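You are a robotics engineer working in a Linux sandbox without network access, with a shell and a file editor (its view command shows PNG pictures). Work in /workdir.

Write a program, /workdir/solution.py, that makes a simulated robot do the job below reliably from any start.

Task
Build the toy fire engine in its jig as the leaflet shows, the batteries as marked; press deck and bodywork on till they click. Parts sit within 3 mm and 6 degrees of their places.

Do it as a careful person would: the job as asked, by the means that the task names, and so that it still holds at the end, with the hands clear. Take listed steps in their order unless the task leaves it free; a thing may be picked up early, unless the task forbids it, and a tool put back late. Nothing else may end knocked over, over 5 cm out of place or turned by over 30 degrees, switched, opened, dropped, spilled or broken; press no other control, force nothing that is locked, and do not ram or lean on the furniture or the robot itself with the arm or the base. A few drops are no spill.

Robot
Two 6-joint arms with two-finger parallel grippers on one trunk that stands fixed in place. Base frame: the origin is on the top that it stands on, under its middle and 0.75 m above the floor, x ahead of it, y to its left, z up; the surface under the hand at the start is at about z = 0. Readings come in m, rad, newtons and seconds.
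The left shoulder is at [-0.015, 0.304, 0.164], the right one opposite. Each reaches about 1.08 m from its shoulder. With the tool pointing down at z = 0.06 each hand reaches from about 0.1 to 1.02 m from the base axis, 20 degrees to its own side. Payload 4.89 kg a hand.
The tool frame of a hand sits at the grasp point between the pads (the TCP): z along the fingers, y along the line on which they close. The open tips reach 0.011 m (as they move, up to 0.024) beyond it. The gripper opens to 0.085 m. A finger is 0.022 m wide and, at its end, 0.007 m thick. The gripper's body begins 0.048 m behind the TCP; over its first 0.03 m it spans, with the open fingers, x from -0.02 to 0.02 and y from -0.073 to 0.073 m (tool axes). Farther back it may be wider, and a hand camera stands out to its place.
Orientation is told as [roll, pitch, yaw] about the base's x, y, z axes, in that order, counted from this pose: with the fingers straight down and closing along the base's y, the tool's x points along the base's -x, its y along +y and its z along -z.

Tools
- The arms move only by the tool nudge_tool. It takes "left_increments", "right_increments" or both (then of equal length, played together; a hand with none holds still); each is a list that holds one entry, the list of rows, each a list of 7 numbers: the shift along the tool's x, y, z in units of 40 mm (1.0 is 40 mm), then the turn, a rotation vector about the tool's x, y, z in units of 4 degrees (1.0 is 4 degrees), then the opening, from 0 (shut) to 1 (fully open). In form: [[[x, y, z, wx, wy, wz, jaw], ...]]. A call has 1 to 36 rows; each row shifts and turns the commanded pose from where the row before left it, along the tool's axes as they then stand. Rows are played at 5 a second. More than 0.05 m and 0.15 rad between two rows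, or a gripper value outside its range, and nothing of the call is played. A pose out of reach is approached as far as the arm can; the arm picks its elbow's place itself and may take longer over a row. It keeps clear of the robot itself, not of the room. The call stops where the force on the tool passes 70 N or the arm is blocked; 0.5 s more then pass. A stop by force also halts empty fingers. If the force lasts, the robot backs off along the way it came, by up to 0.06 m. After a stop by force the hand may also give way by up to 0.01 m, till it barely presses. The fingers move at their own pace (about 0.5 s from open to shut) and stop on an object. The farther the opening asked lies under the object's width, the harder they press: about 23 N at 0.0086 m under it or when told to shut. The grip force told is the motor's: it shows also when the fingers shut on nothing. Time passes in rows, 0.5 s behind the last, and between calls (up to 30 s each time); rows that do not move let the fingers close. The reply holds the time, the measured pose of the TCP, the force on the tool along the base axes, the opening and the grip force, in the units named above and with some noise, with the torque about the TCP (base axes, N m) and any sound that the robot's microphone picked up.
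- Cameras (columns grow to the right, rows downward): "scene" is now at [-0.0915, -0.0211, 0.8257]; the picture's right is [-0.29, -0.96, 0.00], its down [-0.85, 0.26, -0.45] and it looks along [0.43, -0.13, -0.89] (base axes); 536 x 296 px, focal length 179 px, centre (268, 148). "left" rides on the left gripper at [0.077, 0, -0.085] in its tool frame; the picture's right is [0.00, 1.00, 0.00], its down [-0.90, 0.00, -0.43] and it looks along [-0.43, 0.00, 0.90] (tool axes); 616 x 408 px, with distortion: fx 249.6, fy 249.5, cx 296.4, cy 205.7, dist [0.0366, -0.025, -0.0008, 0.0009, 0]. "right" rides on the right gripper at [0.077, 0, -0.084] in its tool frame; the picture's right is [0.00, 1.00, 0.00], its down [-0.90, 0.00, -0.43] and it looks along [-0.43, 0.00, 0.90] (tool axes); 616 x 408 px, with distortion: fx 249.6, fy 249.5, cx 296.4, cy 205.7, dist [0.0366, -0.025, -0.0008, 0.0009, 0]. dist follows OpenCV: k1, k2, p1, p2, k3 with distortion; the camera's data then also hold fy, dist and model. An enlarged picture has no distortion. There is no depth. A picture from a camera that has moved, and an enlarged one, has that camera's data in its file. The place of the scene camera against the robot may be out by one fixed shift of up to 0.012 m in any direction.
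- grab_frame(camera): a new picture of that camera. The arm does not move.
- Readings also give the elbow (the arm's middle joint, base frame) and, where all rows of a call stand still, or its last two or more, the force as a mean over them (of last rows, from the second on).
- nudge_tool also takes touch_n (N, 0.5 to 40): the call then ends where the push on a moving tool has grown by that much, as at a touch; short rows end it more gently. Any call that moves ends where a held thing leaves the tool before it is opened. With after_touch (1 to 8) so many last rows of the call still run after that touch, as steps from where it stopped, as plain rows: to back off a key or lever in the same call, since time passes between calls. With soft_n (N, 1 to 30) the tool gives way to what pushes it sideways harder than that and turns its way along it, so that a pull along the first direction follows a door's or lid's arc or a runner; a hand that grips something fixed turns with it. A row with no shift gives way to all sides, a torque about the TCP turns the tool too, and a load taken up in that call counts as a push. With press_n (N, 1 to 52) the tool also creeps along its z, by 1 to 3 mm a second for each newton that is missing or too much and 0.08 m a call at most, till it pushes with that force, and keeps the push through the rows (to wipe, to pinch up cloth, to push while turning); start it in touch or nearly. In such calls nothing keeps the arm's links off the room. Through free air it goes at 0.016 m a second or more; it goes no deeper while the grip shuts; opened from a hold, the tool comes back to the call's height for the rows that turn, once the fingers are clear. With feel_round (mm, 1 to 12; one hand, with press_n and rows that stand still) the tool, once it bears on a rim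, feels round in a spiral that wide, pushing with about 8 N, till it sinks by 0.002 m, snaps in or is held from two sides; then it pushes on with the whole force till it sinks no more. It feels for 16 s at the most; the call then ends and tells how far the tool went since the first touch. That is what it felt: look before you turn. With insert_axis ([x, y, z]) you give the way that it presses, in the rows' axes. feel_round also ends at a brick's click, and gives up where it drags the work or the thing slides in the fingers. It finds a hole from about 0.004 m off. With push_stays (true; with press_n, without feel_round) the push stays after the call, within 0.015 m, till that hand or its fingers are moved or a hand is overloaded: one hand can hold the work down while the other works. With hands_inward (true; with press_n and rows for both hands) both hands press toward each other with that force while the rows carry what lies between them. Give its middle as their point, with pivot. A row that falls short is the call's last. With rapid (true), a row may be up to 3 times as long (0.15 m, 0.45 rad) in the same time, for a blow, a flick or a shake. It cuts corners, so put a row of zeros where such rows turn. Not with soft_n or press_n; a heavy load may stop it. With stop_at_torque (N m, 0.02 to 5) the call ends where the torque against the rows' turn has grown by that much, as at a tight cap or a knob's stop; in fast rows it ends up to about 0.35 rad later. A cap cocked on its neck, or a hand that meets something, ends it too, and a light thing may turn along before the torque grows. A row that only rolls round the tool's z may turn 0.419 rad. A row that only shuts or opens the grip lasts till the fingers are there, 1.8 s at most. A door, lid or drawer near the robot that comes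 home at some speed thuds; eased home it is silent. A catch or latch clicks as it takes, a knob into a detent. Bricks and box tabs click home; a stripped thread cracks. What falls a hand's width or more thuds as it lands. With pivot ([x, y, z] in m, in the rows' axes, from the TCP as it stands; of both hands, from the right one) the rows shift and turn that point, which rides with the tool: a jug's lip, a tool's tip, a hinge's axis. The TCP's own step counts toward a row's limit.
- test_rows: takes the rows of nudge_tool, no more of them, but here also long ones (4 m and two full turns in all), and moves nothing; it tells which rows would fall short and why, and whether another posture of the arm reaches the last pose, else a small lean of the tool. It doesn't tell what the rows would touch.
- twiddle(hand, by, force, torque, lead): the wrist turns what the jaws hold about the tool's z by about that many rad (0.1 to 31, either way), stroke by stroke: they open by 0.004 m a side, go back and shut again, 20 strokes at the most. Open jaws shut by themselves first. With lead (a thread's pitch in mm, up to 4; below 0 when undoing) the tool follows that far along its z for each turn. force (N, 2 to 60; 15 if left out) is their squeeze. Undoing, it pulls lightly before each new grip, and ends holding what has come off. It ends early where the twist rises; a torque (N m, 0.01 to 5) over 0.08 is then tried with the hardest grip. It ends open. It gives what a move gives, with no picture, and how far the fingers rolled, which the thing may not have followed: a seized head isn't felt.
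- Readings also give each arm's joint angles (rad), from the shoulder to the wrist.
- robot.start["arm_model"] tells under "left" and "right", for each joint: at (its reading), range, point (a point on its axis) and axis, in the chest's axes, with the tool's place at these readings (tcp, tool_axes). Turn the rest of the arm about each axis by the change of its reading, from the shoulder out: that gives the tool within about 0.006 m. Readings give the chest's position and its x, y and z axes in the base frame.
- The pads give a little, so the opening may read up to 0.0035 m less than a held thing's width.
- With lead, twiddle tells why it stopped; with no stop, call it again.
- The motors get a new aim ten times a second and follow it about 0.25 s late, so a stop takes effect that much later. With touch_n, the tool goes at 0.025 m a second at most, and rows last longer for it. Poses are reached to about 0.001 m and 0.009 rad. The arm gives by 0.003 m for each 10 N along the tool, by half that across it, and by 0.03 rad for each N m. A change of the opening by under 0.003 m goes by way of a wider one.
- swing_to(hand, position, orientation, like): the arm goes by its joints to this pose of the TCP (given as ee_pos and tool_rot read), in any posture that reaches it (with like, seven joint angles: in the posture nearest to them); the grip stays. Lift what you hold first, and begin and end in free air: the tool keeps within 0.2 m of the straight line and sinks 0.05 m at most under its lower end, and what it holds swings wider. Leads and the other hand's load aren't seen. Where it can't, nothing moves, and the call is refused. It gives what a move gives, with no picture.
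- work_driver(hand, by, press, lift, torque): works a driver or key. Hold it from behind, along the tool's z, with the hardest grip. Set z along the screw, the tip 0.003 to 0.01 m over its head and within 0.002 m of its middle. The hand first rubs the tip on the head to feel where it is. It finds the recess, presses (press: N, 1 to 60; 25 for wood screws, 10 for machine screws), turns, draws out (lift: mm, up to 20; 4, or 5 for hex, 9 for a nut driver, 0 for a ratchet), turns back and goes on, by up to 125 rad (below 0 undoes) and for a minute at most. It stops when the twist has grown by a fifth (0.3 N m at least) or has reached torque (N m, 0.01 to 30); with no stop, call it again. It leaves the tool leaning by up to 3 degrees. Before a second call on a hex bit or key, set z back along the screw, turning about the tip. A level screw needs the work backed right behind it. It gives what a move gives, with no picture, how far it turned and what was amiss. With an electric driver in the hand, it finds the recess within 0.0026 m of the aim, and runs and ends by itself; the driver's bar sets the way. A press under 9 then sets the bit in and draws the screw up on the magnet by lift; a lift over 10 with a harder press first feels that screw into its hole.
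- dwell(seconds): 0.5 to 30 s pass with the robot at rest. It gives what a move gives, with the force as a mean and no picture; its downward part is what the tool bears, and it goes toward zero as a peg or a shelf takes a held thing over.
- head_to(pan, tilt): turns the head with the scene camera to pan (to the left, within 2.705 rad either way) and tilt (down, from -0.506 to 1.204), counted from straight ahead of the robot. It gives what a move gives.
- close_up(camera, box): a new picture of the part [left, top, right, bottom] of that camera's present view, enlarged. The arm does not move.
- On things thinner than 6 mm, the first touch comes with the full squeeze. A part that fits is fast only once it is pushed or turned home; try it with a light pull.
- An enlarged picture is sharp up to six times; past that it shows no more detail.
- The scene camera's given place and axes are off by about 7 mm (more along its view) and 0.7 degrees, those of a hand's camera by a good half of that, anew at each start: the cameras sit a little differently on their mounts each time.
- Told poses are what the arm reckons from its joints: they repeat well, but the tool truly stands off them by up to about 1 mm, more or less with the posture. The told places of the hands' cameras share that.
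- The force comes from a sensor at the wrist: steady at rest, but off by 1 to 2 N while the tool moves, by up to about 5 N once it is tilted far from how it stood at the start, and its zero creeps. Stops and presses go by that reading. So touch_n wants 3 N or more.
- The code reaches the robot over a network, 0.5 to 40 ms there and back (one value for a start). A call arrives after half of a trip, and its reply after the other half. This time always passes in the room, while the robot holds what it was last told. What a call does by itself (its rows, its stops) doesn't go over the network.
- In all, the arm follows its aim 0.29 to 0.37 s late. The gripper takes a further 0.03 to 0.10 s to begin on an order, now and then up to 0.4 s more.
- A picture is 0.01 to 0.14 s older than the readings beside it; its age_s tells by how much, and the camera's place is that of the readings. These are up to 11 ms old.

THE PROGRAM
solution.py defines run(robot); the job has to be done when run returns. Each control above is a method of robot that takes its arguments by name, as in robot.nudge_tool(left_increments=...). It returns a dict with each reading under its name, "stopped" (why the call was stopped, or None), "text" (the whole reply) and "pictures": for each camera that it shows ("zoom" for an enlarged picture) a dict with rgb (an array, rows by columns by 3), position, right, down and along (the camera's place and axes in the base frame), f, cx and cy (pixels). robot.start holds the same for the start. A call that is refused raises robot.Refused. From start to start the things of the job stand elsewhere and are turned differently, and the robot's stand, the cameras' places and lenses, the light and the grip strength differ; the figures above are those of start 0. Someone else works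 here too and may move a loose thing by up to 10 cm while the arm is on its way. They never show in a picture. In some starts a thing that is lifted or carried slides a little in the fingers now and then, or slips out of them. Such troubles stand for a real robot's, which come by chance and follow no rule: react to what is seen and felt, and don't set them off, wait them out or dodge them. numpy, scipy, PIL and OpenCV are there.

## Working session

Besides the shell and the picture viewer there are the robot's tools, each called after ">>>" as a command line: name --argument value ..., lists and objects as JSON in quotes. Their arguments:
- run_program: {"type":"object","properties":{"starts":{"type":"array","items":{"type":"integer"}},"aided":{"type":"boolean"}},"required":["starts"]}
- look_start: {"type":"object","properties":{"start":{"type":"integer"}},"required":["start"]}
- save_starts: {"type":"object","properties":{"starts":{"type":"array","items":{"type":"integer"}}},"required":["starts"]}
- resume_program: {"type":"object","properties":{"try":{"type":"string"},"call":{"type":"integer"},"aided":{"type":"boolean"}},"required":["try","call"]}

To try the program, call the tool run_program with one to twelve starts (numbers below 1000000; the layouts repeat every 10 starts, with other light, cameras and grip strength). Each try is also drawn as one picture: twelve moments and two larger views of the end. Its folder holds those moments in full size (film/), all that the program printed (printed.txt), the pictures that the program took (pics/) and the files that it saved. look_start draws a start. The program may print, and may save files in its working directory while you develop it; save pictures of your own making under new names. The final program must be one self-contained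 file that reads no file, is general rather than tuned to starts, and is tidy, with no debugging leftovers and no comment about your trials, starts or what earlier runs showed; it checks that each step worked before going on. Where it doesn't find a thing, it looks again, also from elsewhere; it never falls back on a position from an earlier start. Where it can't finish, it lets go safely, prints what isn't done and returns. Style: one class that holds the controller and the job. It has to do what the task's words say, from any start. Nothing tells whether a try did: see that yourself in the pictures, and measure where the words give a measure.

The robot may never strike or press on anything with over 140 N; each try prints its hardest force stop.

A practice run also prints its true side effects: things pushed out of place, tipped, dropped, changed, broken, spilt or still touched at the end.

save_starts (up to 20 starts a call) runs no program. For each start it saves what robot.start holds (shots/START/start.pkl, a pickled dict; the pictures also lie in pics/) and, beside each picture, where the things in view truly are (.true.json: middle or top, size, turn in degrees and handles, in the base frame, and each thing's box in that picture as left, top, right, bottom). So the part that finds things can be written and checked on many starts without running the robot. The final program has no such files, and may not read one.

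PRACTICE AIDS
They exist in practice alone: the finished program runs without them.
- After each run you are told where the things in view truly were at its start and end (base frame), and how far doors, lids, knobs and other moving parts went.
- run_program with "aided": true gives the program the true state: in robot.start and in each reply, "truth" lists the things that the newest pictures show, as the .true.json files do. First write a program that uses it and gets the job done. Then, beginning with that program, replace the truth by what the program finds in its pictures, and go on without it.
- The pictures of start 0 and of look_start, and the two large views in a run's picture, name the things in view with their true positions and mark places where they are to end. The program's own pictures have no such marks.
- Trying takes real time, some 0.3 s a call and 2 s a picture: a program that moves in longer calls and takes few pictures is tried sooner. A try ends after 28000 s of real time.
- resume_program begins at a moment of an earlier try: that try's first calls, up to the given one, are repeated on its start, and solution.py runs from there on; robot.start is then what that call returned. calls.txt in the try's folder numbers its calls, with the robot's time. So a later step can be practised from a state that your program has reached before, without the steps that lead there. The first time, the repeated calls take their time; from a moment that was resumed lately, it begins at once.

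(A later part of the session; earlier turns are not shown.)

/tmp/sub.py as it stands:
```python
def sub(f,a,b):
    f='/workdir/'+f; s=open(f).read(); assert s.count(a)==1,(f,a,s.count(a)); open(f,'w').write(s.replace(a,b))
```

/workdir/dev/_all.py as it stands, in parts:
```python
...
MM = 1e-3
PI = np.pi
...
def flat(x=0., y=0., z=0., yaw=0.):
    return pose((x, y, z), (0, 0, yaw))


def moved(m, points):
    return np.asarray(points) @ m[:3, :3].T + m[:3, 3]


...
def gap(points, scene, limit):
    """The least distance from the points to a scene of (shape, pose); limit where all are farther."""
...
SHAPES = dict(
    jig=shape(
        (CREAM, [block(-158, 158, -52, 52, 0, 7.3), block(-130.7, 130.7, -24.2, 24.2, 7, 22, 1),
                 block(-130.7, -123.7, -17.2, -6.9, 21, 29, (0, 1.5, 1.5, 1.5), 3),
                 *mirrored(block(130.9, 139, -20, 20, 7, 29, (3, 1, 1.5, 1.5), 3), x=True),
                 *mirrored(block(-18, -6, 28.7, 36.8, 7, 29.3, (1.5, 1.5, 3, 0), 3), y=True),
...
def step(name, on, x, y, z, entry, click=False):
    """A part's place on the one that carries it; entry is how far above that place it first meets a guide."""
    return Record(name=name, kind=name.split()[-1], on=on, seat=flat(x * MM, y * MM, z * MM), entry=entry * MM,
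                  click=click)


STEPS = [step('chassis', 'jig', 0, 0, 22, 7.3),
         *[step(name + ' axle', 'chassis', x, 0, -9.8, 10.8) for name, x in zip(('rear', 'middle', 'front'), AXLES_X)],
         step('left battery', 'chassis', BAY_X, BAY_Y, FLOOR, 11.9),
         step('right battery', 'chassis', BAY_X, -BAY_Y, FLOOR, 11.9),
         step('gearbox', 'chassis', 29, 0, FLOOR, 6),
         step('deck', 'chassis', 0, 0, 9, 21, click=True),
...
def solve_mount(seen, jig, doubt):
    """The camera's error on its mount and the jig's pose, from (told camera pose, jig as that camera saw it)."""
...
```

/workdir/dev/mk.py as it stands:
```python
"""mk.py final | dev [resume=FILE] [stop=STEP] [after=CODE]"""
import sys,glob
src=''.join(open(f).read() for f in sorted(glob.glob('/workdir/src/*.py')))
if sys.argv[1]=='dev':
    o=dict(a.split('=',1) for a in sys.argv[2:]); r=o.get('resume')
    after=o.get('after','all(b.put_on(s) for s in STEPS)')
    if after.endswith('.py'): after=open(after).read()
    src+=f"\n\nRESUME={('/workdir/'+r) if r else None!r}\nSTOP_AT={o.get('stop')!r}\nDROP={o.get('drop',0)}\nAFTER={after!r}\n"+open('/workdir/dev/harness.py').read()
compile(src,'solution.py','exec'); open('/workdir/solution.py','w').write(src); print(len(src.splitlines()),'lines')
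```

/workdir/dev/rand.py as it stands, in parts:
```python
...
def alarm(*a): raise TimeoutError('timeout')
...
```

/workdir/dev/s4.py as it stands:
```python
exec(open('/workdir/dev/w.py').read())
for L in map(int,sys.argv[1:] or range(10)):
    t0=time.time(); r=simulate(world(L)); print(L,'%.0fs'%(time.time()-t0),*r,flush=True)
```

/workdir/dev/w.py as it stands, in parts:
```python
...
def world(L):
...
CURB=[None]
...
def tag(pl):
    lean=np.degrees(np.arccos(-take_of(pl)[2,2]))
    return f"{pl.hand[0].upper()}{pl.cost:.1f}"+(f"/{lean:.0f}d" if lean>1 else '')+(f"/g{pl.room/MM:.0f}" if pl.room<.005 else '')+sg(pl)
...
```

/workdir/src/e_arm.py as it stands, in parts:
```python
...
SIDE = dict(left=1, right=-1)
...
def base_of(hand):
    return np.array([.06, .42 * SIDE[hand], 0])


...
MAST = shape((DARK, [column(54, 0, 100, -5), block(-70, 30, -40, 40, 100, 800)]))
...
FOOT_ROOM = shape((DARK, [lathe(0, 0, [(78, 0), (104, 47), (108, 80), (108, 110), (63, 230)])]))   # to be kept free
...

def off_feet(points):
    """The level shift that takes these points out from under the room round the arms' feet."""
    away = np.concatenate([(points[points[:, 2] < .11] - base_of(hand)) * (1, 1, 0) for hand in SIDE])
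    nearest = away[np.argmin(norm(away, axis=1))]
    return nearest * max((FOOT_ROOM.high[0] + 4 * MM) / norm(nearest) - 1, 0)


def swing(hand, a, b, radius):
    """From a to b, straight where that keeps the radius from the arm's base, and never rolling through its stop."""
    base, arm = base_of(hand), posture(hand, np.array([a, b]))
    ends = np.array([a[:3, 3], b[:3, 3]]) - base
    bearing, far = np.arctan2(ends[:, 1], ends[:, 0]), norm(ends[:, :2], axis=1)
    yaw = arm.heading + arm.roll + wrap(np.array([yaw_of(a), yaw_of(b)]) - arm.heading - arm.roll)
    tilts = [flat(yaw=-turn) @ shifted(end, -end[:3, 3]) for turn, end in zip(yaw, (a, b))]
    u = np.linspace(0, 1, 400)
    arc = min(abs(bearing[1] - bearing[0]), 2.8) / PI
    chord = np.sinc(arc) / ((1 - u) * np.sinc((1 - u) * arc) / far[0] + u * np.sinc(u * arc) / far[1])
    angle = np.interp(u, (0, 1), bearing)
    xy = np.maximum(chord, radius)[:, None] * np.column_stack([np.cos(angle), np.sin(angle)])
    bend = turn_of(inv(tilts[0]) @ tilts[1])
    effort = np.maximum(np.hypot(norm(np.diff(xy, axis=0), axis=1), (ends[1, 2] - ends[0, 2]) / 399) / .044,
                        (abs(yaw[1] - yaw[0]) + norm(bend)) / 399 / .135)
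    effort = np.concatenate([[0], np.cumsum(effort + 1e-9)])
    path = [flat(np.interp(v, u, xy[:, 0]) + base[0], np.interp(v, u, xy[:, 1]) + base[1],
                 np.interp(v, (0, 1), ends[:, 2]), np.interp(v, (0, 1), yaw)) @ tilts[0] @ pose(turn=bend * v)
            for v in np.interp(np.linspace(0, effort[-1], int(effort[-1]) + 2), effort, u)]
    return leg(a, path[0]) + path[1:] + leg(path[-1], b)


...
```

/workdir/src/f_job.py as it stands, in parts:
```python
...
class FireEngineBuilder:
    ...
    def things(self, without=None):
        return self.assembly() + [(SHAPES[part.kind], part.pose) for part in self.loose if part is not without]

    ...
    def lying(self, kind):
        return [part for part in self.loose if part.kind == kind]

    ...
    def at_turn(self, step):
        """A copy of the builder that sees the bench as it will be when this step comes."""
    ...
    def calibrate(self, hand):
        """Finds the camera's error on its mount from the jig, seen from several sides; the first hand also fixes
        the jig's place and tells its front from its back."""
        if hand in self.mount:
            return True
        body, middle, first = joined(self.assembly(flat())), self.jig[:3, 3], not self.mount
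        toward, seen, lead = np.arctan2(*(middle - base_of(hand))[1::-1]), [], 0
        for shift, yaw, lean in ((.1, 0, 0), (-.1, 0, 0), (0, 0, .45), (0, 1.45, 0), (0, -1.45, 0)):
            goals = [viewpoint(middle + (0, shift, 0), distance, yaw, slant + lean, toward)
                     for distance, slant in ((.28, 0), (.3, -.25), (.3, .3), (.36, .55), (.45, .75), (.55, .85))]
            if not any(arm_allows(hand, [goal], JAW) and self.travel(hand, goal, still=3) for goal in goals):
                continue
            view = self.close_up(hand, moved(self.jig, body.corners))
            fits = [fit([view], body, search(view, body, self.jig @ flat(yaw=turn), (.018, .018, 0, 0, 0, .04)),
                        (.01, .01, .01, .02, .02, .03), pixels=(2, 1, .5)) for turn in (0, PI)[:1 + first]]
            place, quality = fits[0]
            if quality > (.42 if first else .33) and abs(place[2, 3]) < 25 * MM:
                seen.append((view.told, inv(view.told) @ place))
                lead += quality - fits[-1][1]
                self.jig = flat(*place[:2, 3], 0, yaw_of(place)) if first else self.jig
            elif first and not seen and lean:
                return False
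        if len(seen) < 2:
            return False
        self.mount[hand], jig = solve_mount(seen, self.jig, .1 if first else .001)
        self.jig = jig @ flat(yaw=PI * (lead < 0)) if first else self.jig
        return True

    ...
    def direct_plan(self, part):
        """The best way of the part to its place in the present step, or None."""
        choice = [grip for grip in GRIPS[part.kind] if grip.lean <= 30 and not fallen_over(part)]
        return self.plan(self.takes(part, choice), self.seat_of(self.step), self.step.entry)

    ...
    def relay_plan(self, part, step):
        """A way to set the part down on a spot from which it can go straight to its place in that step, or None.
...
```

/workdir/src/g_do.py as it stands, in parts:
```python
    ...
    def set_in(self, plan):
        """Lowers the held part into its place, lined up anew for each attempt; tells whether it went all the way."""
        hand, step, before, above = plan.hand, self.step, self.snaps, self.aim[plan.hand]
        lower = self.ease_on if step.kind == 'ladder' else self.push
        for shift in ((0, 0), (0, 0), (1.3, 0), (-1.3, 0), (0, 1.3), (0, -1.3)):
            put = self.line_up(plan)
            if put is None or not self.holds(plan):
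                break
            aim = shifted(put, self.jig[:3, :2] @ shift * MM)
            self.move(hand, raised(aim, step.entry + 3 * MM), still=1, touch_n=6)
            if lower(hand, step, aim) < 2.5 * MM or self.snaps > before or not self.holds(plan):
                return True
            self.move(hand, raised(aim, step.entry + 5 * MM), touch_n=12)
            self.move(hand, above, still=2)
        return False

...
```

```bash
cd /workdir; cat > /tmp/e1.py <<'EOF'
from sub import sub
s=open('src/e_arm.py').read(); a=s.index('def off_feet'); b=s.index('def swing')
sub('src/e_arm.py', s[a:b], '''def off_feet(points):
    """The level shift that takes the low ones of these points out from under the room round the arms' feet."""
    away = np.concatenate([points - base_of(hand) for hand in SIDE])
    depth = (FOOT_ROOM.high[0] + 4 * MM - norm(away[:, :2], axis=1)) * (away[:, 2] < .11)
    deepest = away[np.argmax(depth)] * (1, 1, 0)
    return deepest / norm(deepest) * max(depth.max(), 0)


''')
EOF
PYTHONPATH=/tmp python /tmp/e1.py; awk '/^== chassis/{f=1} /^== rear/{f=0} f' runs/033_start173/log.txt | cut -c1-170;  awk '/^== left batt/{f=1} /^== gearbox/{f=0} f' runs/033_start173/log.txt | cut -c1-150 | sed -n '1,175p' | grep -v "fit.*battery d\|grab_frame\|close_up"
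```

```text
== chassis (call 67, t 123, wall 243)
  PICK chassis right cost 2.9 lean 10 room 6.0 at (263.3,385.3,-0.0 y-81.9) goal (275.9,19.5,22.0 y-89.8) tilt 0 w 56
68 t137.4 nudge l 22  (-250.6,702.8,359.3 y137.7) F [-0.2, -0.3, 0.3] w85.1 g0 
70 t145.4 nudge r 36  (229.8,6.7,104.0 y90.7) F [-0.2, -1.1, 0.2] w72.0 g0 
71 t148.5 nudge r 12  (267.8,354.9,90.8 y98.1) F [0.0, -0.1, -0.3] w72.0 g0 
72 close_up right
   rec 72 chassis (263.3,385.3,-0.0 y-81.9) -> (262.2,386.5,0.0 y-82.1) q 0.42
   TRUE loose chassis [0.5, -0.3, 0.1] yaw 0.1 tilt 0
pick failed chassis 72
  PICK chassis right cost 2.1 lean 20 room 6.0 at (262.2,386.5,0.0 y-82.1) goal (275.9,19.5,22.0 y-89.8) tilt 0 w 56
74 t151.6 nudge r 8  (264.4,372.8,92.5 y98.0) F [-0.1, -0.9, -0.3] w72.0 g0 
75 close_up right
   rec 75 chassis (262.2,386.5,0.0 y-82.1) -> (261.9,387.8,-0.3 y-82.1) q 0.48
   TRUE loose chassis [1.8, -0.1, 0.4] yaw 0.1 tilt 0
77 t153.1 nudge r 2  (263.6,374.2,57.8 y98.0) F [0.2, -0.8, 0.6] w72.0 g0 
78 t155.3 nudge r 3 {'touch_n': 4} (263.8,374.3,23.3 y98.0) F [0.3, -0.7, 0.1] w72.0 g0 
79 t156.3 nudge r 1  (263.8,374.3,23.3 y98.0) F [0.3, -0.7, 0.5] w59.2 g0 
80 t157.3 nudge r 1  (263.8,374.3,23.5 y98.0) F [0.1, -0.7, 0.9] w56.0 g37 
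82 t162.0 nudge r 20  (276.0,5.7,106.1 y90.2) F [0.6, -1.1, -1.0] w56.0 g37 
83 close_up right
   fit 83 chassis d [-0.9, -0.4, -0.0] [0.0, -0.2, 0.0] q 0.46
   fit 83 chassis d [0.3, -0.3, -0.7] [-0.0, -0.4, -0.2] q 0.36
   fit 83 chassis d [0.0, -0.4, -0.5] [0.0, 0.0, 0.0] q 0.46
   fit 83 chassis d [-0.2, -0.4, -0.5] [0.0, 0.1, 0.0] q 0.45
   fit 83 engine d [0.0, 0.0, 0.0] [0.0, 0.0, 0.0] q 0.00
slid chassis 83 [0.2, 0.1, 0.0] [0.0, 0.0, 0.0]
   TRUE held chassis [-1.3, -0.1, -0.2] yaw -0.2 tilt 0
84 t165.6 nudge r 3 {'touch_n': 6} (275.6,6.1,56.1 y90.2) F [0.7, -1.1, -0.7] w56.0 g37 
85 t166.8 nudge r 3 {'touch_n': 5} (275.6,6.2,51.9 y90.2) F [0.1, -0.9, -0.4] w56.0 g37 
86 t168.3 nudge r 6 {'touch_n': 5} (275.6,7.1,48.6 y90.2) F [-0.2, 0.6, 0.8] w56.0 g37 stopped in row 5 (right hand): TOUCH
87 t169.6 nudge r 5 {'touch_n': 10} (275.5,7.1,48.5 y90.2) F [-0.5, 0.4, 0.9] w56.0 g37 stopped in row 4 (right hand): TOUCH
88 t170.6 nudge r 1 {'touch_n': 12} (275.9,4.8,58.0 y90.3) F [-0.1, -1.0, -0.9] w56.0 g37 
89 t172.0 nudge r 4  (276.4,4.6,105.9 y90.2) F [0.3, -0.5, -1.0] w56.0 g37 
90 close_up right
   fit 90 chassis d [-0.5, -0.4, -0.0] [0.0, 0.7, 0.0] q 0.46
   fit 90 chassis d [0.4, 0.1, -1.9] [-0.0, -0.6, -0.6] q 0.34
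   fit 90 chassis d [-0.3, -0.4, -0.5] [-0.0, 1.0, 0.1] q 0.46
   fit 90 chassis d [-0.4, -0.4, -0.5] [0.0, 1.0, 0.1] q 0.46
   fit 90 engine d [0.0, 0.0, 0.0] [0.0, 0.0, 0.0] q 0.00
   TRUE held chassis [-1.1, 0.4, -0.0] yaw -0.2 tilt 1
91 t175.6 nudge r 3 {'touch_n': 6} (276.1,5.2,55.7 y90.3) F [0.0, -1.2, 0.0] w56.0 g37 
92 t176.9 nudge r 3 {'touch_n': 5} (276.1,5.1,52.2 y90.3) F [0.1, -0.8, -0.3] w56.0 g37 
93 t178.1 nudge r 6 {'touch_n': 5} (275.8,5.4,50.4 y90.3) F [-0.1, -0.8, -0.4] w56.0 g36 stopped in row 3 (right hand): TOUCH
94 t179.4 nudge r 6 {'touch_n': 10} (275.9,5.6,49.4 y90.4) F [-1.0, -0.3, -0.4] w56.0 g37 stopped in row 4 (right hand): TOUCH
95 t180.4 nudge r 1 {'touch_n': 12} (275.7,5.6,58.1 y89.7) F [0.5, -0.8, -1.0] w56.0 g37 
96 t181.8 nudge r 4  (276.5,6.1,106.4 y89.8) F [-0.1, -0.5, -1.5] w56.0 g37 
97 close_up right
   fit 97 chassis d [-0.6, -0.3, -0.0] [0.0, 1.2, 0.0] q 0.45
   fit 97 chassis d [0.7, -0.0, -3.0] [0.0, -1.7, -0.2] q 0.26
   fit 97 chassis d [0.0, -0.2, -0.5] [-0.0, 1.5, 0.0] q 0.45
   fit 97 chassis d [-0.4, -0.2, -0.5] [-0.0, 1.5, 0.0] q 0.45
   fit 97 engine d [0.0, 0.0, 0.0] [0.0, 0.0, 0.0] q 0.00
slid chassis 97 [0.0, 0.0, -0.0] [-0.0, -0.1, -0.0]
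   TRUE held chassis [-1.5, -0.5, -0.4] yaw 0.2 tilt 2
98 t185.5 nudge r 3 {'touch_n': 6} (276.0,5.3,56.4 y90.3) F [0.2, -1.3, -0.9] w56.0 g37 
99 t186.8 nudge r 3 {'touch_n': 5} (275.9,4.4,51.7 y90.3) F [0.1, -1.3, -0.9] w56.0 g36 
100 t188.1 nudge r 6 {'touch_n': 5} (275.9,4.3,49.7 y90.3) F [0.3, -0.2, 0.9] w56.0 g37 stopped in row 4 (right hand): TOUCH
101 t189.5 nudge r 6 {'touch_n': 10} (275.9,4.2,49.6 y90.3) F [-0.4, -0.8, 0.4] w56.0 g37 stopped in row 4 (right hand): TOUCH
102 t190.4 nudge r 1 {'touch_n': 12} (276.1,5.4,58.5 y90.3) F [-0.2, -0.8, -0.4] w56.0 g36 
103 t191.9 nudge r 4  (276.5,6.1,106.1 y90.3) F [0.2, -0.7, -0.9] w56.0 g37 
104 close_up right
   fit 104 chassis d [-0.4, -0.1, -0.0] [0.0, 1.3, -0.0] q 0.45
   fit 104 chassis d [0.5, 0.1, -2.3] [0.0, -0.8, -0.3] q 0.26
   fit 104 chassis d [-0.2, -0.2, -0.6] [0.0, 1.6, -0.0] q 0.46
   fit 104 chassis d [-0.3, -0.2, -0.6] [0.0, 1.6, -0.0] q 0.46
   fit 104 engine d [0.0, 0.0, 0.0] [0.0, 0.0, 0.0] q 0.00
   TRUE held chassis [-1.5, 0.5, -0.2] yaw -0.3 tilt 2
105 t195.6 nudge r 3 {'touch_n': 6} (276.1,7.4,55.5 y89.8) F [0.2, -0.7, -0.3] w56.0 g37 
106 t196.8 nudge r 3 {'touch_n': 5} (275.9,7.8,51.6 y90.1) F [-0.6, -1.4, -0.9] w56.0 g37 
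107 t198.6 nudge r 6 {'touch_n': 5} (275.6,7.7,45.6 y90.0) F [-0.2, -0.9, -0.1] w56.0 g36 stopped in row 6 (right hand): TOUCH
  SET chassis True [-0.3, 1.6, -0.2] calls 25
set_in chassis True 82 25
108 t200.0 nudge r 1  (275.6,7.7,45.6 y90.0) F [-0.3, -0.7, -0.3] w61.1 g0 
109 t201.2 nudge r 3  (275.9,7.6,87.9 y90.0) F [0.1, -0.8, -1.0] w61.1 g0 
111 t203.3 nudge r 7  (276.3,1.6,164.7 y89.9) F [-0.3, -0.3, 0.0] w85.1 g0 
112 close_up right
114 t205.4 nudge r 7  (324.5,52.2,151.3 y90.2) F [-1.0, -1.5, 0.5] w85.1 g0 
115 close_up right
   fit 112 engine d [-1.3, -0.7, -0.1] [0.0, -0.0, -0.0] q 0.57
   fit 115 engine d [-0.1, -1.0, -0.0] [0.0, -0.0, -0.1] q 0.60
   fit 112 115 chassis d [0.5, 0.6, 0.2] [0.6, -0.1, -0.2] q 0.47
   TRUE seated chassis [0.1, -0.5, 0.1] yaw -0.1 tilt 0
== left battery (call 190, t 298, wall 519)
192 t300.6 nudge l 7  (276.2,64.3,119.5 y-89.7) F [-1.7, 0.4, -1.1] w85.1 g0 
   fit 193 chassis d [0.3, -0.4, 0.1] [0.0, 0.0, 0.3] q 0.38
  marks True {'left battery': np.True_, 'right battery': np.False_}
  PICK battery left cost 1.8 lean 0 room 1.5 at (463.2,204.1,5.0 y8.2) goal (290.3,96.6,26.0 y-89.9) tilt 0 w 14
195 t305.9 nudge l 20  (462.5,205.0,94.4 y8.1) F [-0.7, 0.2, 0.4] w29.6 g0 
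   rec 196 battery (463.2,204.1,5.0 y8.2) -> (463.9,203.5,4.9 y8.8) q 0.53
   rec 196 battery (471.5,158.9,5.0 y8.9) -> (470.8,158.0,4.8 y8.3) q 0.49
   TRUE loose battery [-0.8, 0.6, 0.1] yaw -0.8 tilt 9
198 t307.2 nudge l 2  (463.1,203.5,52.7 y9.0) F [-0.6, 0.2, 0.8] w29.6 g0 
199 t308.8 nudge l 2 {'touch_n': 4} (463.7,203.5,34.0 y9.0) F [-0.2, 0.7, 0.3] w29.6 g0 
200 t309.8 nudge l 1  (463.6,203.5,34.0 y9.0) F [-0.1, 0.1, 0.2] w16.8 g0 
201 t310.9 nudge l 1  (463.7,203.5,34.1 y9.0) F [-0.4, 0.4, 0.7] w14.1 g37 
203 t313.3 nudge l 22  (406.7,169.7,113.4 y-19.7) F [-0.5, -0.3, 0.4] w3.5 g0 heard: thud | stopped in row 10 (left hand): the held thing left the too
204 t314.4 nudge l 2  (407.3,169.7,152.9 y-19.6) F [-0.5, 0.4, -0.1] w3.5 g0 
206 t316.6 nudge l 8  (440.5,68.9,269.4 y-0.0) F [-0.3, -0.1, 0.5] w85.1 g0 
209 t318.9 nudge l 6  (349.8,169.3,270.3 y-0.0) F [0.3, -0.6, 0.3] w85.1 g0 
212 t321.1 nudge l 6  (439.9,269.0,270.1 y0.0) F [-0.4, -0.8, 0.0] w85.1 g0 
  identify battery ['(417.2,180.8,5.0 y-19.3)']
215 t326.0 nudge l 8  (422.6,207.3,104.2 y-2.3) F [0.6, -0.8, 0.9] w85.1 g0 
218 t329.0 nudge l 11  (423.6,154.7,104.4 y2.4) F [-0.8, 0.5, 0.0] w85.1 g0 
221 t333.3 nudge l 18  (444.6,187.6,103.5 y88.2) F [0.5, -0.7, 0.8] w85.1 g0 
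found battery 213 (417.1,179.6,0.0 y-19.8) up [0.0, 0.0, 1.0] err [-0.0, 0.0, -0.0] yaw -20.0 tilt 154
carry failed battery 222 ng left the tool; the commanded pose is 
  PICK battery left cost 0.2 lean 0 room 6.0 at (417.1,179.6,0.0 y-19.8) goal (290.3,96.6,26.0 y-89.9) tilt 0 w 14
224 t345.8 nudge l 23  (417.6,179.4,94.1 y-19.6) F [0.0, 0.7, 0.2] w30.1 g0 
   rec 225 battery (417.1,179.6,0.0 y-19.8) -> (418.1,179.8,-0.2 y-19.7) q 0.52
   TRUE loose battery [-1.1, -0.2, 0.2] yaw -0.3 tilt 154
227 t347.0 nudge l 2  (417.1,180.2,47.5 y-19.6) F [-0.5, 0.5, 0.6] w30.1 g0 
228 t348.6 nudge l 2 {'touch_n': 4} (417.4,180.1,28.6 y-19.6) F [0.0, 0.3, 0.1] w30.1 g0 
229 t349.6 nudge l 1  (417.4,180.1,28.6 y-19.6) F [0.3, 0.5, 0.6] w17.3 g0 
230 t350.6 nudge l 1  (417.3,180.1,28.6 y-19.6) F [0.2, 0.5, 0.3] w14.1 g34 
232 t355.1 nudge l 19  (290.4,97.8,80.4 y-89.7) F [0.0, 0.3, -0.2] w14.1 g35 
   fit 233 engine d [0.4, 0.1, 0.0] [0.0, -0.0, 0.4] q 0.42
   TRUE held battery [-1.0, -0.5, 0.4] yaw -0.3 tilt 156
234 t356.9 nudge l 2 {'touch_n': 6} (289.6,96.7,69.6 y-89.7) F [0.1, 0.5, -0.1] w14.1 g34 
235 t358.5 nudge l 5 {'touch_n': 5} (289.5,96.6,60.9 y-89.7) F [-0.5, 0.5, 0.7] w14.1 g34 
236 t360.0 nudge l 6 {'touch_n': 5} (289.6,96.8,56.3 y-89.7) F [0.2, 0.2, 0.6] w14.1 g34 stopped in row 5 (left hand): TOUCH
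  SET left battery True [-0.7, -0.7, 1.5] calls 4
237 t361.0 nudge l 1  (289.6,96.8,56.3 y-89.7) F [-0.5, -0.1, 0.4] w18.9 g0 
238 t362.2 nudge l 3  (289.3,97.3,103.0 y-89.7) F [-0.2, 0.2, -0.3] w18.9 g0 
240 t363.5 nudge l 3  (289.8,102.2,129.3 y-89.7) F [-0.5, 0.3, -0.4] w85.1 g0 
243 t365.7 nudge l 7  (255.3,63.2,116.6 y-89.6) F [-0.8, 1.3, -0.7] w85.1 g0 
   fit 241 engine d [0.3, 0.0, -0.2] [0.0, -0.0, 0.4] q 0.48
   fit 244 engine d [0.0, -0.0, 0.0] [0.0, -0.0, 0.4] q 0.46
   TRUE seated battery [-0.4, -1.9, 0.0] yaw 0.0 tilt 154
== right battery (call 244, t 366, wall 614)
  PICK battery left cost 2.1 lean 0 room 1.3 at (470.8,158.0,4.8 y8.3) goal (262.3,96.6,26.0 y90.1) tilt 0 w 14
246 t372.0 nudge l 22  (471.1,159.7,93.9 y8.5) F [-0.1, -0.3, 0.6] w30.1 g0 
   rec 247 battery (470.8,158.0,4.8 y8.3) -> (470.9,158.0,4.7 y8.5) q 0.53
   TRUE loose battery [-0.9, 0.1, 0.3] yaw -0.5 tilt 9
249 t373.3 nudge l 2  (470.8,158.3,51.8 y8.5) F [-0.2, 0.3, 0.2] w30.1 g0 
250 t374.9 nudge l 2 {'touch_n': 4} (470.4,158.7,32.2 y8.5) F [-0.2, 0.1, 0.4] w30.1 g0 
251 t375.9 nudge l 1  (470.4,158.7,32.2 y8.5) F [0.2, 0.5, 0.8] w17.3 g0 
252 t376.9 nudge l 1  (470.4,158.7,32.2 y8.5) F [0.0, 0.6, 0.4] w14.1 g34 
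254 t381.6 nudge l 20  (262.5,95.6,79.6 y90.2) F [-0.2, 0.5, 0.0] w14.1 g33 
   fit 255 engine d [-0.4, -0.7, -0.1] [0.0, -0.0, 0.4] q 0.51
   TRUE held battery [-1.0, 0.5, 0.9] yaw -0.2 tilt 10
256 t383.5 nudge l 2 {'touch_n': 6} (260.6,96.1,68.9 y90.7) F [0.0, 0.4, -0.1] w14.1 g33 
257 t385.2 nudge l 5 {'touch_n': 5} (260.8,96.3,58.9 y90.7) F [-0.2, 0.3, 0.2] w14.1 g33 
258 t386.6 nudge l 6 {'touch_n': 5} (261.1,96.1,56.4 y90.6) F [-0.1, 0.3, 0.7] w14.1 g34 stopped in row 4 (left hand): TOUCH
259 t387.9 nudge l 5 {'touch_n': 10} (261.1,96.1,56.3 y90.6) F [-0.3, 0.4, 1.2] w14.1 g33 stopped in row 4 (left hand): TOUCH
260 t389.0 nudge l 1 {'touch_n': 12} (260.8,95.3,70.4 y90.6) F [0.2, 0.3, -0.6] w14.1 g33 
261 t390.3 nudge l 3  (262.0,95.4,79.2 y90.1) F [-0.5, 0.6, -0.4] w14.1 g34 
   fit 262 engine d [0.0, -0.3, -0.2] [0.0, -0.0, 0.4] q 0.51
   TRUE held battery [-0.8, 0.1, 1.3] yaw -0.1 tilt 9
263 t392.1 nudge l 2 {'touch_n': 6} (260.7,96.1,68.3 y90.1) F [-0.1, 0.4, 0.0] w14.1 g33 
264 t394.1 nudge l 5 {'touch_n': 5} (261.2,96.3,59.9 y90.6) F [0.1, 1.3, 0.2] w14.1 g34 stopped in row 5 (left hand): TOUCH
265 t395.5 nudge l 6 {'touch_n': 5} (261.1,96.4,56.4 y90.6) F [-0.9, 0.9, 0.3] w14.1 g33 stopped in row 4 (left hand): TOUCH
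266 t396.7 nudge l 6 {'touch_n': 10} (261.1,96.3,56.3 y90.6) F [-0.5, 1.0, 1.5] w14.1 g34 stopped in row 3 (left hand): TOUCH
267 t397.9 nudge l 1 {'touch_n': 12} (260.4,95.0,70.3 y90.6) F [0.0, 0.3, -0.4] w14.1 g33 
268 t399.1 nudge l 3  (261.5,95.4,79.5 y90.1) F [-0.1, 0.1, -0.3] w14.1 g34 
   fit 269 engine d [-0.3, -0.4, -0.0] [0.0, -0.0, 0.4] q 0.50
   TRUE held battery [-0.8, 0.5, 1.0] yaw -0.1 tilt 10
270 t401.0 nudge l 2 {'touch_n': 6} (260.3,93.8,68.8 y90.2) F [-0.1, 0.9, -0.1] w14.1 g34 
271 t402.3 nudge l 5 {'touch_n': 5} (260.5,94.0,65.6 y90.2) F [-0.1, 0.7, 0.8] w14.1 g33 stopped in row 4 (left hand): TOUCH
272 t403.4 nudge l 9 {'touch_n': 5} (260.5,93.9,65.5 y90.2) F [0.3, 0.4, 1.1] w14.1 g33 stopped in row 3 (left hand): TOUCH
273 t405.2 nudge l 10 {'touch_n': 10} (260.9,94.6,60.7 y90.5) F [0.0, 1.0, 0.4] w14.1 g34 stopped in row 6 (left hand): TOUCH
274 t406.2 nudge l 1 {'touch_n': 12} (259.9,94.1,71.2 y90.5) F [-0.4, 0.3, -0.7] w14.1 g34 
275 t407.4 nudge l 3  (262.1,95.5,80.1 y90.5) F [-0.2, 0.4, -0.8] w14.1 g33 
   fit 276 engine d [-0.1, -0.0, -0.0] [0.0, -0.0, 0.4] q 0.51
   TRUE held battery [-0.0, 0.2, 2.4] yaw -0.5 tilt 13
277 t409.4 nudge l 2 {'touch_n': 6} (260.3,97.4,68.1 y90.5) F [0.0, 0.3, 0.3] w14.1 g33 
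278 t411.0 nudge l 5 {'touch_n': 5} (260.5,97.3,59.2 y90.5) F [-0.1, 0.3, 0.2] w14.1 g33 
279 t412.4 nudge l 6 {'touch_n': 5} (260.6,96.9,56.2 y90.5) F [0.0, 0.8, 0.6] w14.1 g33 stopped in row 4 (left hand): TOUCH
280 t413.7 nudge l 5 {'touch_n': 10} (260.7,96.9,56.1 y90.5) F [-0.1, 0.4, 1.3] w14.1 g34 stopped in row 4 (left hand): TOUCH
281 t414.9 nudge l 1 {'touch_n': 12} (260.7,97.4,70.7 y90.5) F [0.3, 0.5, -0.6] w14.1 g34 
282 t416.1 nudge l 3  (262.1,96.4,79.4 y90.5) F [0.3, 0.3, -0.3] w14.1 g34 
   fit 283 engine d [0.1, -0.1, 0.0] [0.0, -0.0, 0.4] q 0.52
   TRUE held battery [-0.8, -0.0, 2.1] yaw 0.5 tilt 14
284 t418.0 nudge l 2 {'touch_n': 6} (261.8,96.6,69.2 y90.5) F [-0.3, 0.5, 0.4] w14.1 g33 
285 t419.6 nudge l 5 {'touch_n': 5} (262.4,95.1,60.0 y90.5) F [0.3, 0.4, 0.7] w14.1 g33 
286 t420.7 nudge l 6 {'touch_n': 5} (262.5,95.2,60.0 y90.6) F [0.2, 0.7, 1.0] w14.1 g33 stopped in row 3 (left hand): TOUCH
287 t422.0 nudge l 7 {'touch_n': 10} (262.2,95.0,59.4 y90.5) F [-0.1, 0.5, 0.3] w14.1 g33 stopped in row 4 (left hand): TOUCH
288 t423.1 nudge l 1 {'touch_n': 12} (262.1,96.2,70.6 y90.5) F [-0.5, 0.4, -0.7] w14.1 g34 
289 t424.3 nudge l 3  (262.2,96.2,79.7 y90.0) F [0.0, 0.0, 0.0] w14.1 g34 
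   fit 290 engine d [-0.1, -0.1, -0.1] [0.0, -0.0, 0.4] q 0.52
   TRUE held battery [-0.7, 0.1, 2.8] yaw -0.0 tilt 15
291 t426.3 nudge l 2 {'touch_n': 6} (259.4,95.8,69.0 y90.5) F [-0.1, 0.5, 0.1] w14.1 g33 
292 t427.9 nudge l 5 {'touch_n': 5} (259.2,95.9,59.2 y90.5) F [-0.2, 0.6, 0.2] w14.1 g33 
293 t429.2 nudge l 6 {'touch_n': 5} (259.6,96.7,57.5 y90.5) F [0.3, 1.6, 0.0] w14.1 g33 stopped in row 4 (left hand): TOUCH
294 t430.5 nudge l 6 {'touch_n': 10} (259.7,96.4,57.0 y90.5) F [-0.5, 0.7, -0.2] w14.1 g33 stopped in row 4 (left hand): TOUCH
295 t431.7 nudge l 1 {'touch_n': 12} (259.3,95.6,70.9 y90.5) F [-0.2, 0.4, -0.3] w14.1 g34 
296 t432.9 nudge l 3  (262.6,96.1,80.5 y90.5) F [-0.3, 0.7, -0.6] w14.1 g33 
  SET right battery False [0.3, -0.0, 27.0] calls 42
set_in right battery False 254 42
put back battery 296
297 t437.2 nudge l 18  (470.3,157.9,46.1 y8.6) F [-0.3, 0.8, 0.2] w14.1 g33 
298 t439.5 nudge l 10 {'touch_n': 4} (470.8,157.9,33.5 y8.6) F [-0.2, 0.3, 0.8] w14.1 g33 stopped in row 9 (left hand): TOUCH
299 t440.5 nudge l 1  (469.6,157.7,33.6 y8.6) F [-0.2, 0.5, 0.1] w18.9 g0 
300 t442.0 nudge l 4  (470.1,158.0,94.3 y8.6) F [-0.1, 0.3, -0.3] w18.9 g0 
  PICK battery left cost 2.9 lean 10 room 1.2 at (470.9,158.0,4.7 y8.5) goal (262.3,96.6,26.0 y90.1) tilt 0 w 14
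302 t444.6 nudge l 8  (474.1,158.6,96.2 y8.6) F [-0.2, 0.2, 0.5] w29.6 g0 
   rec 303 battery (470.9,158.0,4.7 y8.5) -> (470.6,158.0,4.6 y8.9) q 0.51
   TRUE loose battery [-1.6, 0.2, 0.4] yaw 0.1 tilt 9
pick failed battery 303
  PICK battery left cost 2.8 lean 10 room 4.4 at (470.6,158.0,4.6 y8.9) goal (384.0,210.0,0.0 y-0.0) tilt 0 w 14
305 t451.1 nudge l 9  (451.7,154.5,95.7 y8.6) F [-0.1, 1.1, 0.1] w29.6 g0 
   rec 306 battery (470.6,158.0,4.6 y8.9) -> (470.8,158.1,4.6 y8.9) q 0.56
   TRUE loose battery [-1.8, 0.1, 0.4] yaw 0.1 tilt 9
308 t452.3 nudge l 2  (451.0,155.2,53.8 y8.6) F [-0.4, 0.4, 0.4] w29.6 g0 
309 t453.9 nudge l 2 {'touch_n': 4} (451.1,155.2,35.8 y8.6) F [0.0, 0.9, 0.1] w29.6 g0 
310 t454.9 nudge l 1  (451.0,155.2,35.8 y9.1) F [0.1, 0.5, 0.1] w16.8 g0 
311 t455.9 nudge l 1  (451.0,155.2,35.8 y9.1) F [0.0, 0.6, 0.1] w14.1 g37 
313 t459.2 nudge l 13  (363.0,209.9,45.5 y0.4) F [-0.6, 0.6, 0.1] w14.1 g37 
314 t461.9 nudge l 11 {'touch_n': 4} (363.9,210.0,31.2 y-0.0) F [0.2, 0.5, 0.1] w14.1 g38 stopped in row 11 (left hand): TOUCH
315 t462.9 nudge l 1  (363.9,210.0,31.1 y-0.0) F [-0.4, 0.6, 0.2] w18.9 g0 
316 t464.3 nudge l 4  (363.2,210.1,90.7 y-0.0) F [-0.3, 0.2, -0.2] w18.9 g0 
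  PICK battery left cost 0.5 lean 0 room 6.0 at (384.0,210.0,0.0 y-0.0) goal (262.3,96.6,26.0 y90.1) tilt 0 w 14
318 t466.7 nudge l 8  (383.8,210.3,94.0 y-0.1) F [-0.5, 0.4, 0.2] w29.6 g0 
   rec 319 battery (384.0,210.0,0.0 y-0.0) -> (383.5,209.8,-0.2 y-0.6) q 0.54
   TRUE loose battery [-1.5, 0.2, 0.2] yaw -0.4 tilt 9
321 t467.9 nudge l 2  (383.0,209.8,47.5 y-0.6) F [-0.3, 0.5, 0.7] w29.6 g0 
322 t469.5 nudge l 2 {'touch_n': 4} (382.8,209.8,28.3 y-0.6) F [-0.2, 0.5, 0.4] w29.6 g0 
323 t470.5 nudge l 1  (382.8,209.8,28.2 y-0.6) F [-0.3, 0.5, 0.5] w16.8 g0 
324 t471.5 nudge l 1  (382.7,209.8,28.2 y-0.6) F [-0.1, 0.4, 0.6] w14.1 g36 
326 t473.7 nudge l 21  (362.1,190.2,112.2 y14.8) F [-1.0, -0.2, -0.1] w3.5 g0 stopped in row 8 (left hand): the held thing left the tool; the commande
327 t474.7 nudge l 2  (362.1,190.5,152.3 y14.7) F [0.0, 0.3, 0.0] w3.5 g0 
```

```bash
cd /workdir; awk '/^== turntable/{f=1} /^== lightbar/{f=0} f' runs/033_start175/log.txt | cut -c1-170 | grep -v "close_up"; awk '/^== ladder/{f=1} f' runs/033_start175/log.txt | cut -c1-190 | head -40; grep -n "def solve_mount" -A22 src/*.py
```

```text
== turntable (call 347, t 494, wall 841)
  PICK turntable left cost 1.3 lean 10 room 6.0 at (511.2,-175.5,0.0 y-179.2) goal (275.0,176.8,96.0 y-89.4) tilt 0 w 38
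349 t500.6 nudge l 22  (508.4,-175.4,93.7 y0.6) F [0.0, -0.4, 0.4] w54.1 g0 
   rec 350 turntable (511.2,-175.5,0.0 y-179.2) -> (511.1,-175.9,0.4 y-179.8) q 0.56
   TRUE loose turntable [1.1, 0.1, -0.4] yaw -0.2 tilt 0
352 t502.6 nudge l 2  (508.3,-175.6,56.7 y0.6) F [0.3, -0.2, 0.5] w54.1 g0 
353 t504.7 nudge l 3 {'touch_n': 4} (508.5,-175.5,26.3 y0.6) F [-0.3, -0.6, 0.3] w54.1 g0 
354 t505.7 nudge l 1  (508.5,-175.5,26.3 y0.1) F [-0.1, -0.8, 0.3] w41.3 g0 
355 t506.7 nudge l 1  (508.4,-175.5,26.3 y0.1) F [0.0, -1.0, 0.5] w38.1 g24 
357 t512.3 nudge l 24  (275.5,174.4,143.6 y90.2) F [-0.4, 0.2, 0.9] w37.1 g22 
   fit 358 turntable d [-0.4, 0.0, -0.0] [0.0, -0.0, 0.0] q 0.04
   fit 358 turntable d [-0.3, -0.2, -5.2] [-0.0, 0.0, -11.7] q 0.46
   fit 358 engine d [0.2, 0.4, 0.0] [-0.0, 0.0, 0.3] q 0.61
slid turntable 358 [0.3, 0.0, -5.2] [0.0, -0.0, -11.7]
   TRUE held turntable [-0.9, 0.7, -3.7] yaw -11.3 tilt 0
359 t514.4 nudge l 3 {'touch_n': 6} (276.1,173.6,138.0 y102.3) F [-0.2, 0.2, 0.6] w37.1 g22 
360 t515.6 nudge l 3 {'touch_n': 5} (276.1,173.6,134.0 y102.7) F [-0.5, 0.2, 0.7] w37.1 g22 
361 t517.5 nudge l 20 {'touch_n': 3} (276.2,174.2,131.5 y102.7) F [-0.5, 0.3, 1.2] w37.1 g22 stopped in row 7 (left hand): TOUCH
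362 t519.3 nudge l 18 {'touch_n': 5} (275.9,174.7,130.7 y102.7) F [-0.8, 0.5, 1.3] w37.1 g22 stopped in row 6 (left hand): TOUCH
363 t520.9 nudge l 19 {'touch_n': 7} (275.9,174.7,130.1 y102.6) F [-0.7, 1.1, -0.6] w37.1 g22 stopped in row 5 (left hand): TOUCH
364 t524.6 nudge l 21 {'touch_n': 11} (276.1,174.9,126.2 y102.6) F [-1.5, 2.0, 1.5] w37.1 g22 heard: snap | stopped in row 16 (left hand): TOUCH
  SET turntable True [0.6, 0.4, -1.0] calls 7
set_in turntable True 357 7
365 t525.8 nudge l 1  (276.4,174.0,126.3 y102.6) F [-0.4, 0.5, 1.0] w43.5 g0 
366 t527.0 nudge l 3  (276.5,174.1,168.4 y102.6) F [-0.2, -0.3, 0.7] w43.5 g0 
368 t528.5 nudge l 4  (268.0,170.6,203.8 y101.3) F [-0.8, -0.7, 0.3] w85.1 g0 
371 t530.6 nudge l 7  (304.1,208.5,194.3 y103.5) F [-1.3, -0.5, -0.5] w85.1 g0 
   fit 369 engine d [-0.1, 0.4, 0.3] [-0.0, 0.0, -0.2] q 0.55
   fit 372 engine d [0.4, 0.4, -0.2] [-0.0, 0.0, -0.1] q 0.46
   fit 369 372 turntable d [0.3, -0.0, 0.5] [-0.0, -0.1, 1.6] q 0.60
   TRUE seated turntable [0.6, -0.0, -0.1] yaw 0.3 tilt 0
== ladder (call 394, t 560, wall 958)
  PICK ladder left cost 0.2 lean 0 room 6.0 at (411.0,-136.0,0.1 y-71.5) goal (277.0,108.6,110.0 y-88.3) tilt 0 w 26
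396 t565.7 nudge l 18  (398.4,-98.0,93.4 y-71.5) F [-0.3, -0.2, 0.0] w41.9 g0 
397 close_up left
   rec 397 ladder (411.0,-136.0,0.1 y-71.5) -> (411.3,-136.5,0.2 y-71.6) q 0.66
   TRUE loose ladder [0.1, -1.4, -0.2] yaw -0.4 tilt 0
399 t567.9 nudge l 2  (398.8,-98.5,45.1 y-71.5) F [-0.6, 0.3, 0.5] w41.9 g0 
400 t569.5 nudge l 2 {'touch_n': 4} (399.0,-99.1,26.0 y-71.5) F [-0.4, -0.2, 0.5] w41.9 g0 
401 t570.5 nudge l 1  (399.0,-99.1,26.0 y-71.5) F [-0.2, -0.3, 0.7] w28.8 g0 
402 t571.5 nudge l 1  (399.0,-99.0,26.1 y-71.5) F [-0.8, 0.0, 1.0] w25.9 g23 
404 t575.9 nudge l 18  (276.1,147.7,181.9 y-88.1) F [-0.4, -0.2, 0.5] w25.9 g24 
405 close_up left
   fit 405 ladder d [0.8, 0.3, -0.0] [-0.0, -0.4, -0.0] q 0.19
   fit 405 ladder d [-0.1, 0.1, 1.1] [-0.0, -6.8, -0.0] q 0.18
   fit 405 ladder d [-0.1, -0.0, -13.3] [0.0, 3.5, -0.1] q 0.18
   fit 405 ladder d [-1.8, 0.1, -12.6] [0.0, 7.3, -0.1] q 0.23
   TRUE held ladder [-3.7, -0.3, -22.1] yaw 0.1 tilt 19
  SET ladder False [0.2, -0.3, 46.0] calls 1
put back ladder 405
406 t578.5 nudge l 15  (333.4,32.5,199.4 y-78.3) F [-0.6, 0.4, -0.6] w13.4 g0 heard: thud | stopped in row 7 (left hand): the held thing left the tool; the commanded pose is now the measured
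407 t579.5 nudge l 2  (333.4,34.2,240.1 y-78.4) F [-0.1, -0.2, 0.4] w15.7 g0 
409 t583.4 nudge l 16  (373.7,-104.9,271.2 y-0.1) F [-0.8, 0.3, 0.4] w84.8 g0 
410 grab_frame left
412 t585.5 nudge l 6  (284.1,-4.8,270.6 y-0.2) F [-0.6, 0.0, 0.6] w84.8 g0 
413 grab_frame left
415 t587.7 nudge l 6  (373.9,94.7,270.7 y-0.0) F [-0.8, 0.2, 0.5] w84.8 g0 
416 grab_frame left
  identify ladder ['(376.8,23.1,0.0 y-93.1)']
418 t596.1 nudge l 8  (382.8,49.3,98.3 y-2.4) F [-0.3, -0.8, -0.1] w84.8 g0 
419 close_up left
421 t599.0 nudge l 11  (383.2,-2.4,98.3 y2.7) F [-0.6, 0.0, 1.4] w84.8 g0 
422 close_up left
424 t603.3 nudge l 18  (404.9,29.8,97.8 y88.2) F [-0.8, -0.1, 0.3] w84.8 g0 
425 close_up left
found ladder 416 (376.6,24.0,12.1 y87.0) up [-0.0, -0.0, -1.0] err [-1.0, -0.0, -0.0] yaw -93.0 tilt 180
  PICK ladder left cost 22.7 lean 40 room 6.0 at (376.6,24.0,12.1 y87.0) goal (384.0,36.0,77.1 y90.0) tilt 70 w 26
427 t627.7 nudge l 34  (371.8,-65.2,95.8 y-93.0) F [0.4, 0.2, 1.9] w41.9 g0 
428 close_up left
   rec 428 ladder (376.6,24.0,12.1 y87.0) -> (376.6,24.5,12.1 y87.0) q 0.70
   TRUE loose ladder [0.5, 0.6, 0.1] yaw -0.0 tilt 180
src/c_vision.py:184:def solve_mount(seen, jig, doubt):
src/c_vision.py-185-    """The camera's error on its mount and the jig's pose, from (told camera pose, jig as that camera saw it)."""
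src/c_vision.py-186-    def misfit(x):
src/c_vision.py-187-        errors = [inv(jig @ flat(*x[6:8], 0, x[8])) @ told @ twist(x[:6]) @ local for told, local in seen]
src/c_vision.py-188-        return np.concatenate([*[np.append(e[:3, 3] / (.5 * MM), turn_of(e) / (.015, .002, .001)) for e in errors],
src/c_vision.py-189-                               x[:3] / .005, x[3:6] / .004, x[6:] / doubt])
src/c_vision.py-190-
src/c_vision.py-191-    x = least_squares(misfit, np.zeros(9), x_scale=.01).x
src/c_vision.py-192-    return twist(x[:6]), jig @ flat(*x[6:8], 0, x[8])
```

```bash
cd /workdir; cat > /tmp/e1.py <<'EOF'
from sub import sub
sub('src/g_do.py', """        lower = self.ease_on if step.kind == 'ladder' else self.push
""", """        lower = self.ease_on if step.kind == 'ladder' else self.push
        enough = max(2.5 * MM, step.entry / 3 * (not step.click))
""")
sub('src/g_do.py', "if lower(hand, step, aim) < 2.5 * MM or", "if lower(hand, step, aim) < enough or")
sub('src/f_job.py', """        self.mount[hand], jig = solve_mount(seen, self.jig, .1 if first else .001)
        self.jig = jig @ flat(yaw=PI * (lead < 0)) if first else self.jig
""", """        self.mount[hand], jig = solve_mount(seen, self.jig, .1 if first else .002)
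        self.jig_for[hand] = jig @ flat(yaw=PI * (lead < 0))
        self.jig = self.jig_for[hand] if first else self.jig
""")
EOF
PYTHONPATH=/tmp python /tmp/e1.py; for f in runs/033_start17*/log.txt; do awk '/^== chassis/{f=1} f&&/engine d/{print; exit}' $f; done
cat > dev/rand2.py <<'EOF'
"""one part moved close to a foot: is there a plan?"""
__name__='x'; exec(open('/workdir/dev/rand.py').read())
signal.signal(signal.SIGALRM,alarm)
for seed in range(*map(int,sys.argv[1:4])):
    rng=np.random.default_rng(seed); b=world(int(rng.integers(10))); CURB[0]=b
    k='reel seat lightbar turntable axle cab ladder gearbox tank deck chassis battery'.split()[seed%12]; p=b.lying(k)[0]; h=b.active
    for _ in range(3000):
        a=rng.uniform(-1.9,1.9); W=flat(*(base_of(h)[:2]+rng.uniform(.075,.2)*np.array([np.cos(a),np.sin(a)])),0,rng.uniform(-PI,PI)); o=moved(W,SHAPES[k].outline)
        r=norm((o-base_of(h))[:,:2],axis=1).min()
        if .065<r<.1 and gap(o,b.things(p),.02)>.012 and gap(o,[(MAST,flat())],.03)>.01 and o[:,0].min()>-.035: break
    else: continue
    p.pose=W; st=[s for s in STEPS if s.kind==k][0]; t0=time.time(); signal.alarm(150)
    try: pl=b.at_turn(st).direct_plan(p) or b.relay_plan(p,st)
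    except TimeoutError: pl=None
    signal.alarm(0); print(seed,k,'y%.2f'%b.jig[1,3],'edge %.0f centre %.0f at %.0f'%(r/MM,norm((W[:3,3]-base_of(h))[:2])/MM,np.degrees(a)),pl and tag(pl),'%.0fs'%(time.time()-t0),flush=True)
EOF
export OMP_NUM_THREADS=1 OPENBLAS_NUM_THREADS=1; python dev/rand2.py 0 48 2 > dev/o1.txt 2>&1 & python dev/rand2.py 1 48 2 > dev/o2.txt 2>&1; wait; sort -k2,2 dev/o1.txt dev/o2.txt
```

```text
   fit 59 engine d [-0.0, -0.5, 0.1] [-0.0, 0.0, -0.3] q 0.57
   fit 72 engine d [-0.0, 0.2, -0.0] [0.0, -0.0, 0.2] q 0.63
   fit 46 engine d [0.1, -0.1, -0.0] [-0.0, -0.0, 0.0] q 0.74
   fit 83 engine d [0.0, 0.0, 0.0] [0.0, 0.0, 0.0] q 0.00
   fit 92 engine d [0.4, -0.8, 0.0] [-0.0, -0.0, 0.0] q 0.50
   fit 63 engine d [0.9, -0.0, 0.0] [0.0, 0.0, 0.0] q 0.38
   fit 82 engine d [-0.0, 0.2, 0.0] [-0.0, 0.0, 0.0] q 0.74
   fit 72 engine d [0.0, -0.0, 0.0] [0.0, 0.0, 0.0] q 0.00
   fit 76 engine d [-0.0, -0.5, -0.0] [-0.0, -0.0, 0.1] q 0.53
   fit 59 engine d [0.0, -0.5, 0.0] [-0.0, -0.0, -0.2] q 0.57
16 axle y0.12 edge 77 centre 123 at 97 L4.5/30d 2s
28 axle y-0.28 edge 71 centre 116 at -98 R4.8/40d/s19 1s
4 axle y-0.48 edge 93 centre 135 at 38 R2.9/30d 1s
40 axle y0.12 edge 99 centre 145 at -84 R3.3 0s
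11 battery y-0.28 edge 68 centre 92 at -49 None 0s
23 battery y-0.29 edge 67 centre 91 at 31 L9.8/30d/g2 1s
35 battery y-0.28 edge 85 centre 95 at 68 None 1s
47 battery y-0.29 edge 91 centre 115 at 102 R6.3/30d/g2 0s
17 cab y-0.48 edge 94 centre 125 at 69 R4.5/30d 2s
29 cab y-0.59 edge 81 centre 109 at -1 R5.4/50d 1s
41 cab y-0.28 edge 85 centre 119 at 76 R5.2/30d 2s
5 cab y-0.28 edge 86 centre 123 at -97 R5.3/50d 1s
10 chassis y-0.48 edge 78 centre 130 at 73 L6.9/20d 32s
22 chassis y-0.48 edge 81 centre 184 at 49 R3.2/10d/s16 25s
46 chassis y0.12 edge 90 centre 152 at 39 L3.9/20d 1s
21 deck y0.02 edge 90 centre 122 at 21 L5.8/40d 3s
33 deck y-0.28 edge 85 centre 167 at -71 R5.4/20d/s7 5s
45 deck y-0.59 edge 85 centre 199 at -82 R3.2/10d/s11 2s
9 deck y-0.28 edge 92 centre 153 at -27 R4.5/10d/s14 2s
19 gearbox y0.12 edge 92 centre 109 at 93 L5.8/40d 1s
31 gearbox y0.12 edge 95 centre 149 at 29 L4.3/20d/s12 1s
43 gearbox y0.12 edge 85 centre 103 at 19 L6.0/50d/s20 1s
7 gearbox y-0.59 edge 68 centre 110 at -43 R5.4/40d/s16 1s
18 ladder y-0.28 edge 100 centre 145 at 102 R4.9/20d/s19 3s
30 ladder y-0.28 edge 97 centre 125 at -85 R5.9/30d/s17 2s
42 ladder y-0.29 edge 77 centre 91 at 62 R14.2/50d 5s
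6 ladder y-0.28 edge 98 centre 154 at 106 L4.5 4s
14 lightbar y-0.28 edge 76 centre 83 at 54 None 2s
2 lightbar y-0.28 edge 76 centre 94 at 14 None 2s
26 lightbar y-0.28 edge 78 centre 100 at 4 R5.9/30d 3s
38 lightbar y-0.58 edge 66 centre 80 at 94 None 2s
0 reel y-0.28 edge 67 centre 80 at -50 None 3s
12 reel y-0.28 edge 86 centre 99 at 97 None 9s
24 reel y0.02 edge 80 centre 93 at -62 L8.9/60d/g2 8s
36 reel y0.02 edge 93 centre 106 at 82 L6.0/50d 4s
1 seat y-0.28 edge 71 centre 93 at 98 None 1s
13 seat y-0.28 edge 68 centre 90 at 4 None 1s
25 seat y0.12 edge 80 centre 102 at -109 None 2s
37 seat y-0.28 edge 77 centre 98 at -95 None 1s
20 tank y-0.28 edge 91 centre 167 at 95 R2.7/20d 1s
32 tank y-0.28 edge 81 centre 112 at -15 None 13s
44 tank y-0.28 edge 67 centre 143 at -90 R4.0/20d/s14 0s
8 tank y-0.48 edge 93 centre 124 at 81 R5.6/40d 12s
15 turntable y-0.59 edge 99 centre 118 at 69 L5.5/20d 4s
27 turntable y-0.29 edge 70 centre 90 at -41 None 2s
3 turntable y-0.28 edge 95 centre 114 at -44 R5.0/30d 2s
39 turntable y-0.59 edge 73 centre 92 at 9 None 2s
```

```bash
cd /workdir; export OMP_NUM_THREADS=1 OPENBLAS_NUM_THREADS=1; awk 'length>120' src/*.py; (python dev/s4.py > dev/o1.txt 2>&1 &) ; python dev/mk.py dev resume=runs/033_start176/state_071.pkl "after=b.prepare(); print([(p.kind,ptxt(p.pose)) for p in b.lying('ladder')])"
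```

```text
2076 lines
```

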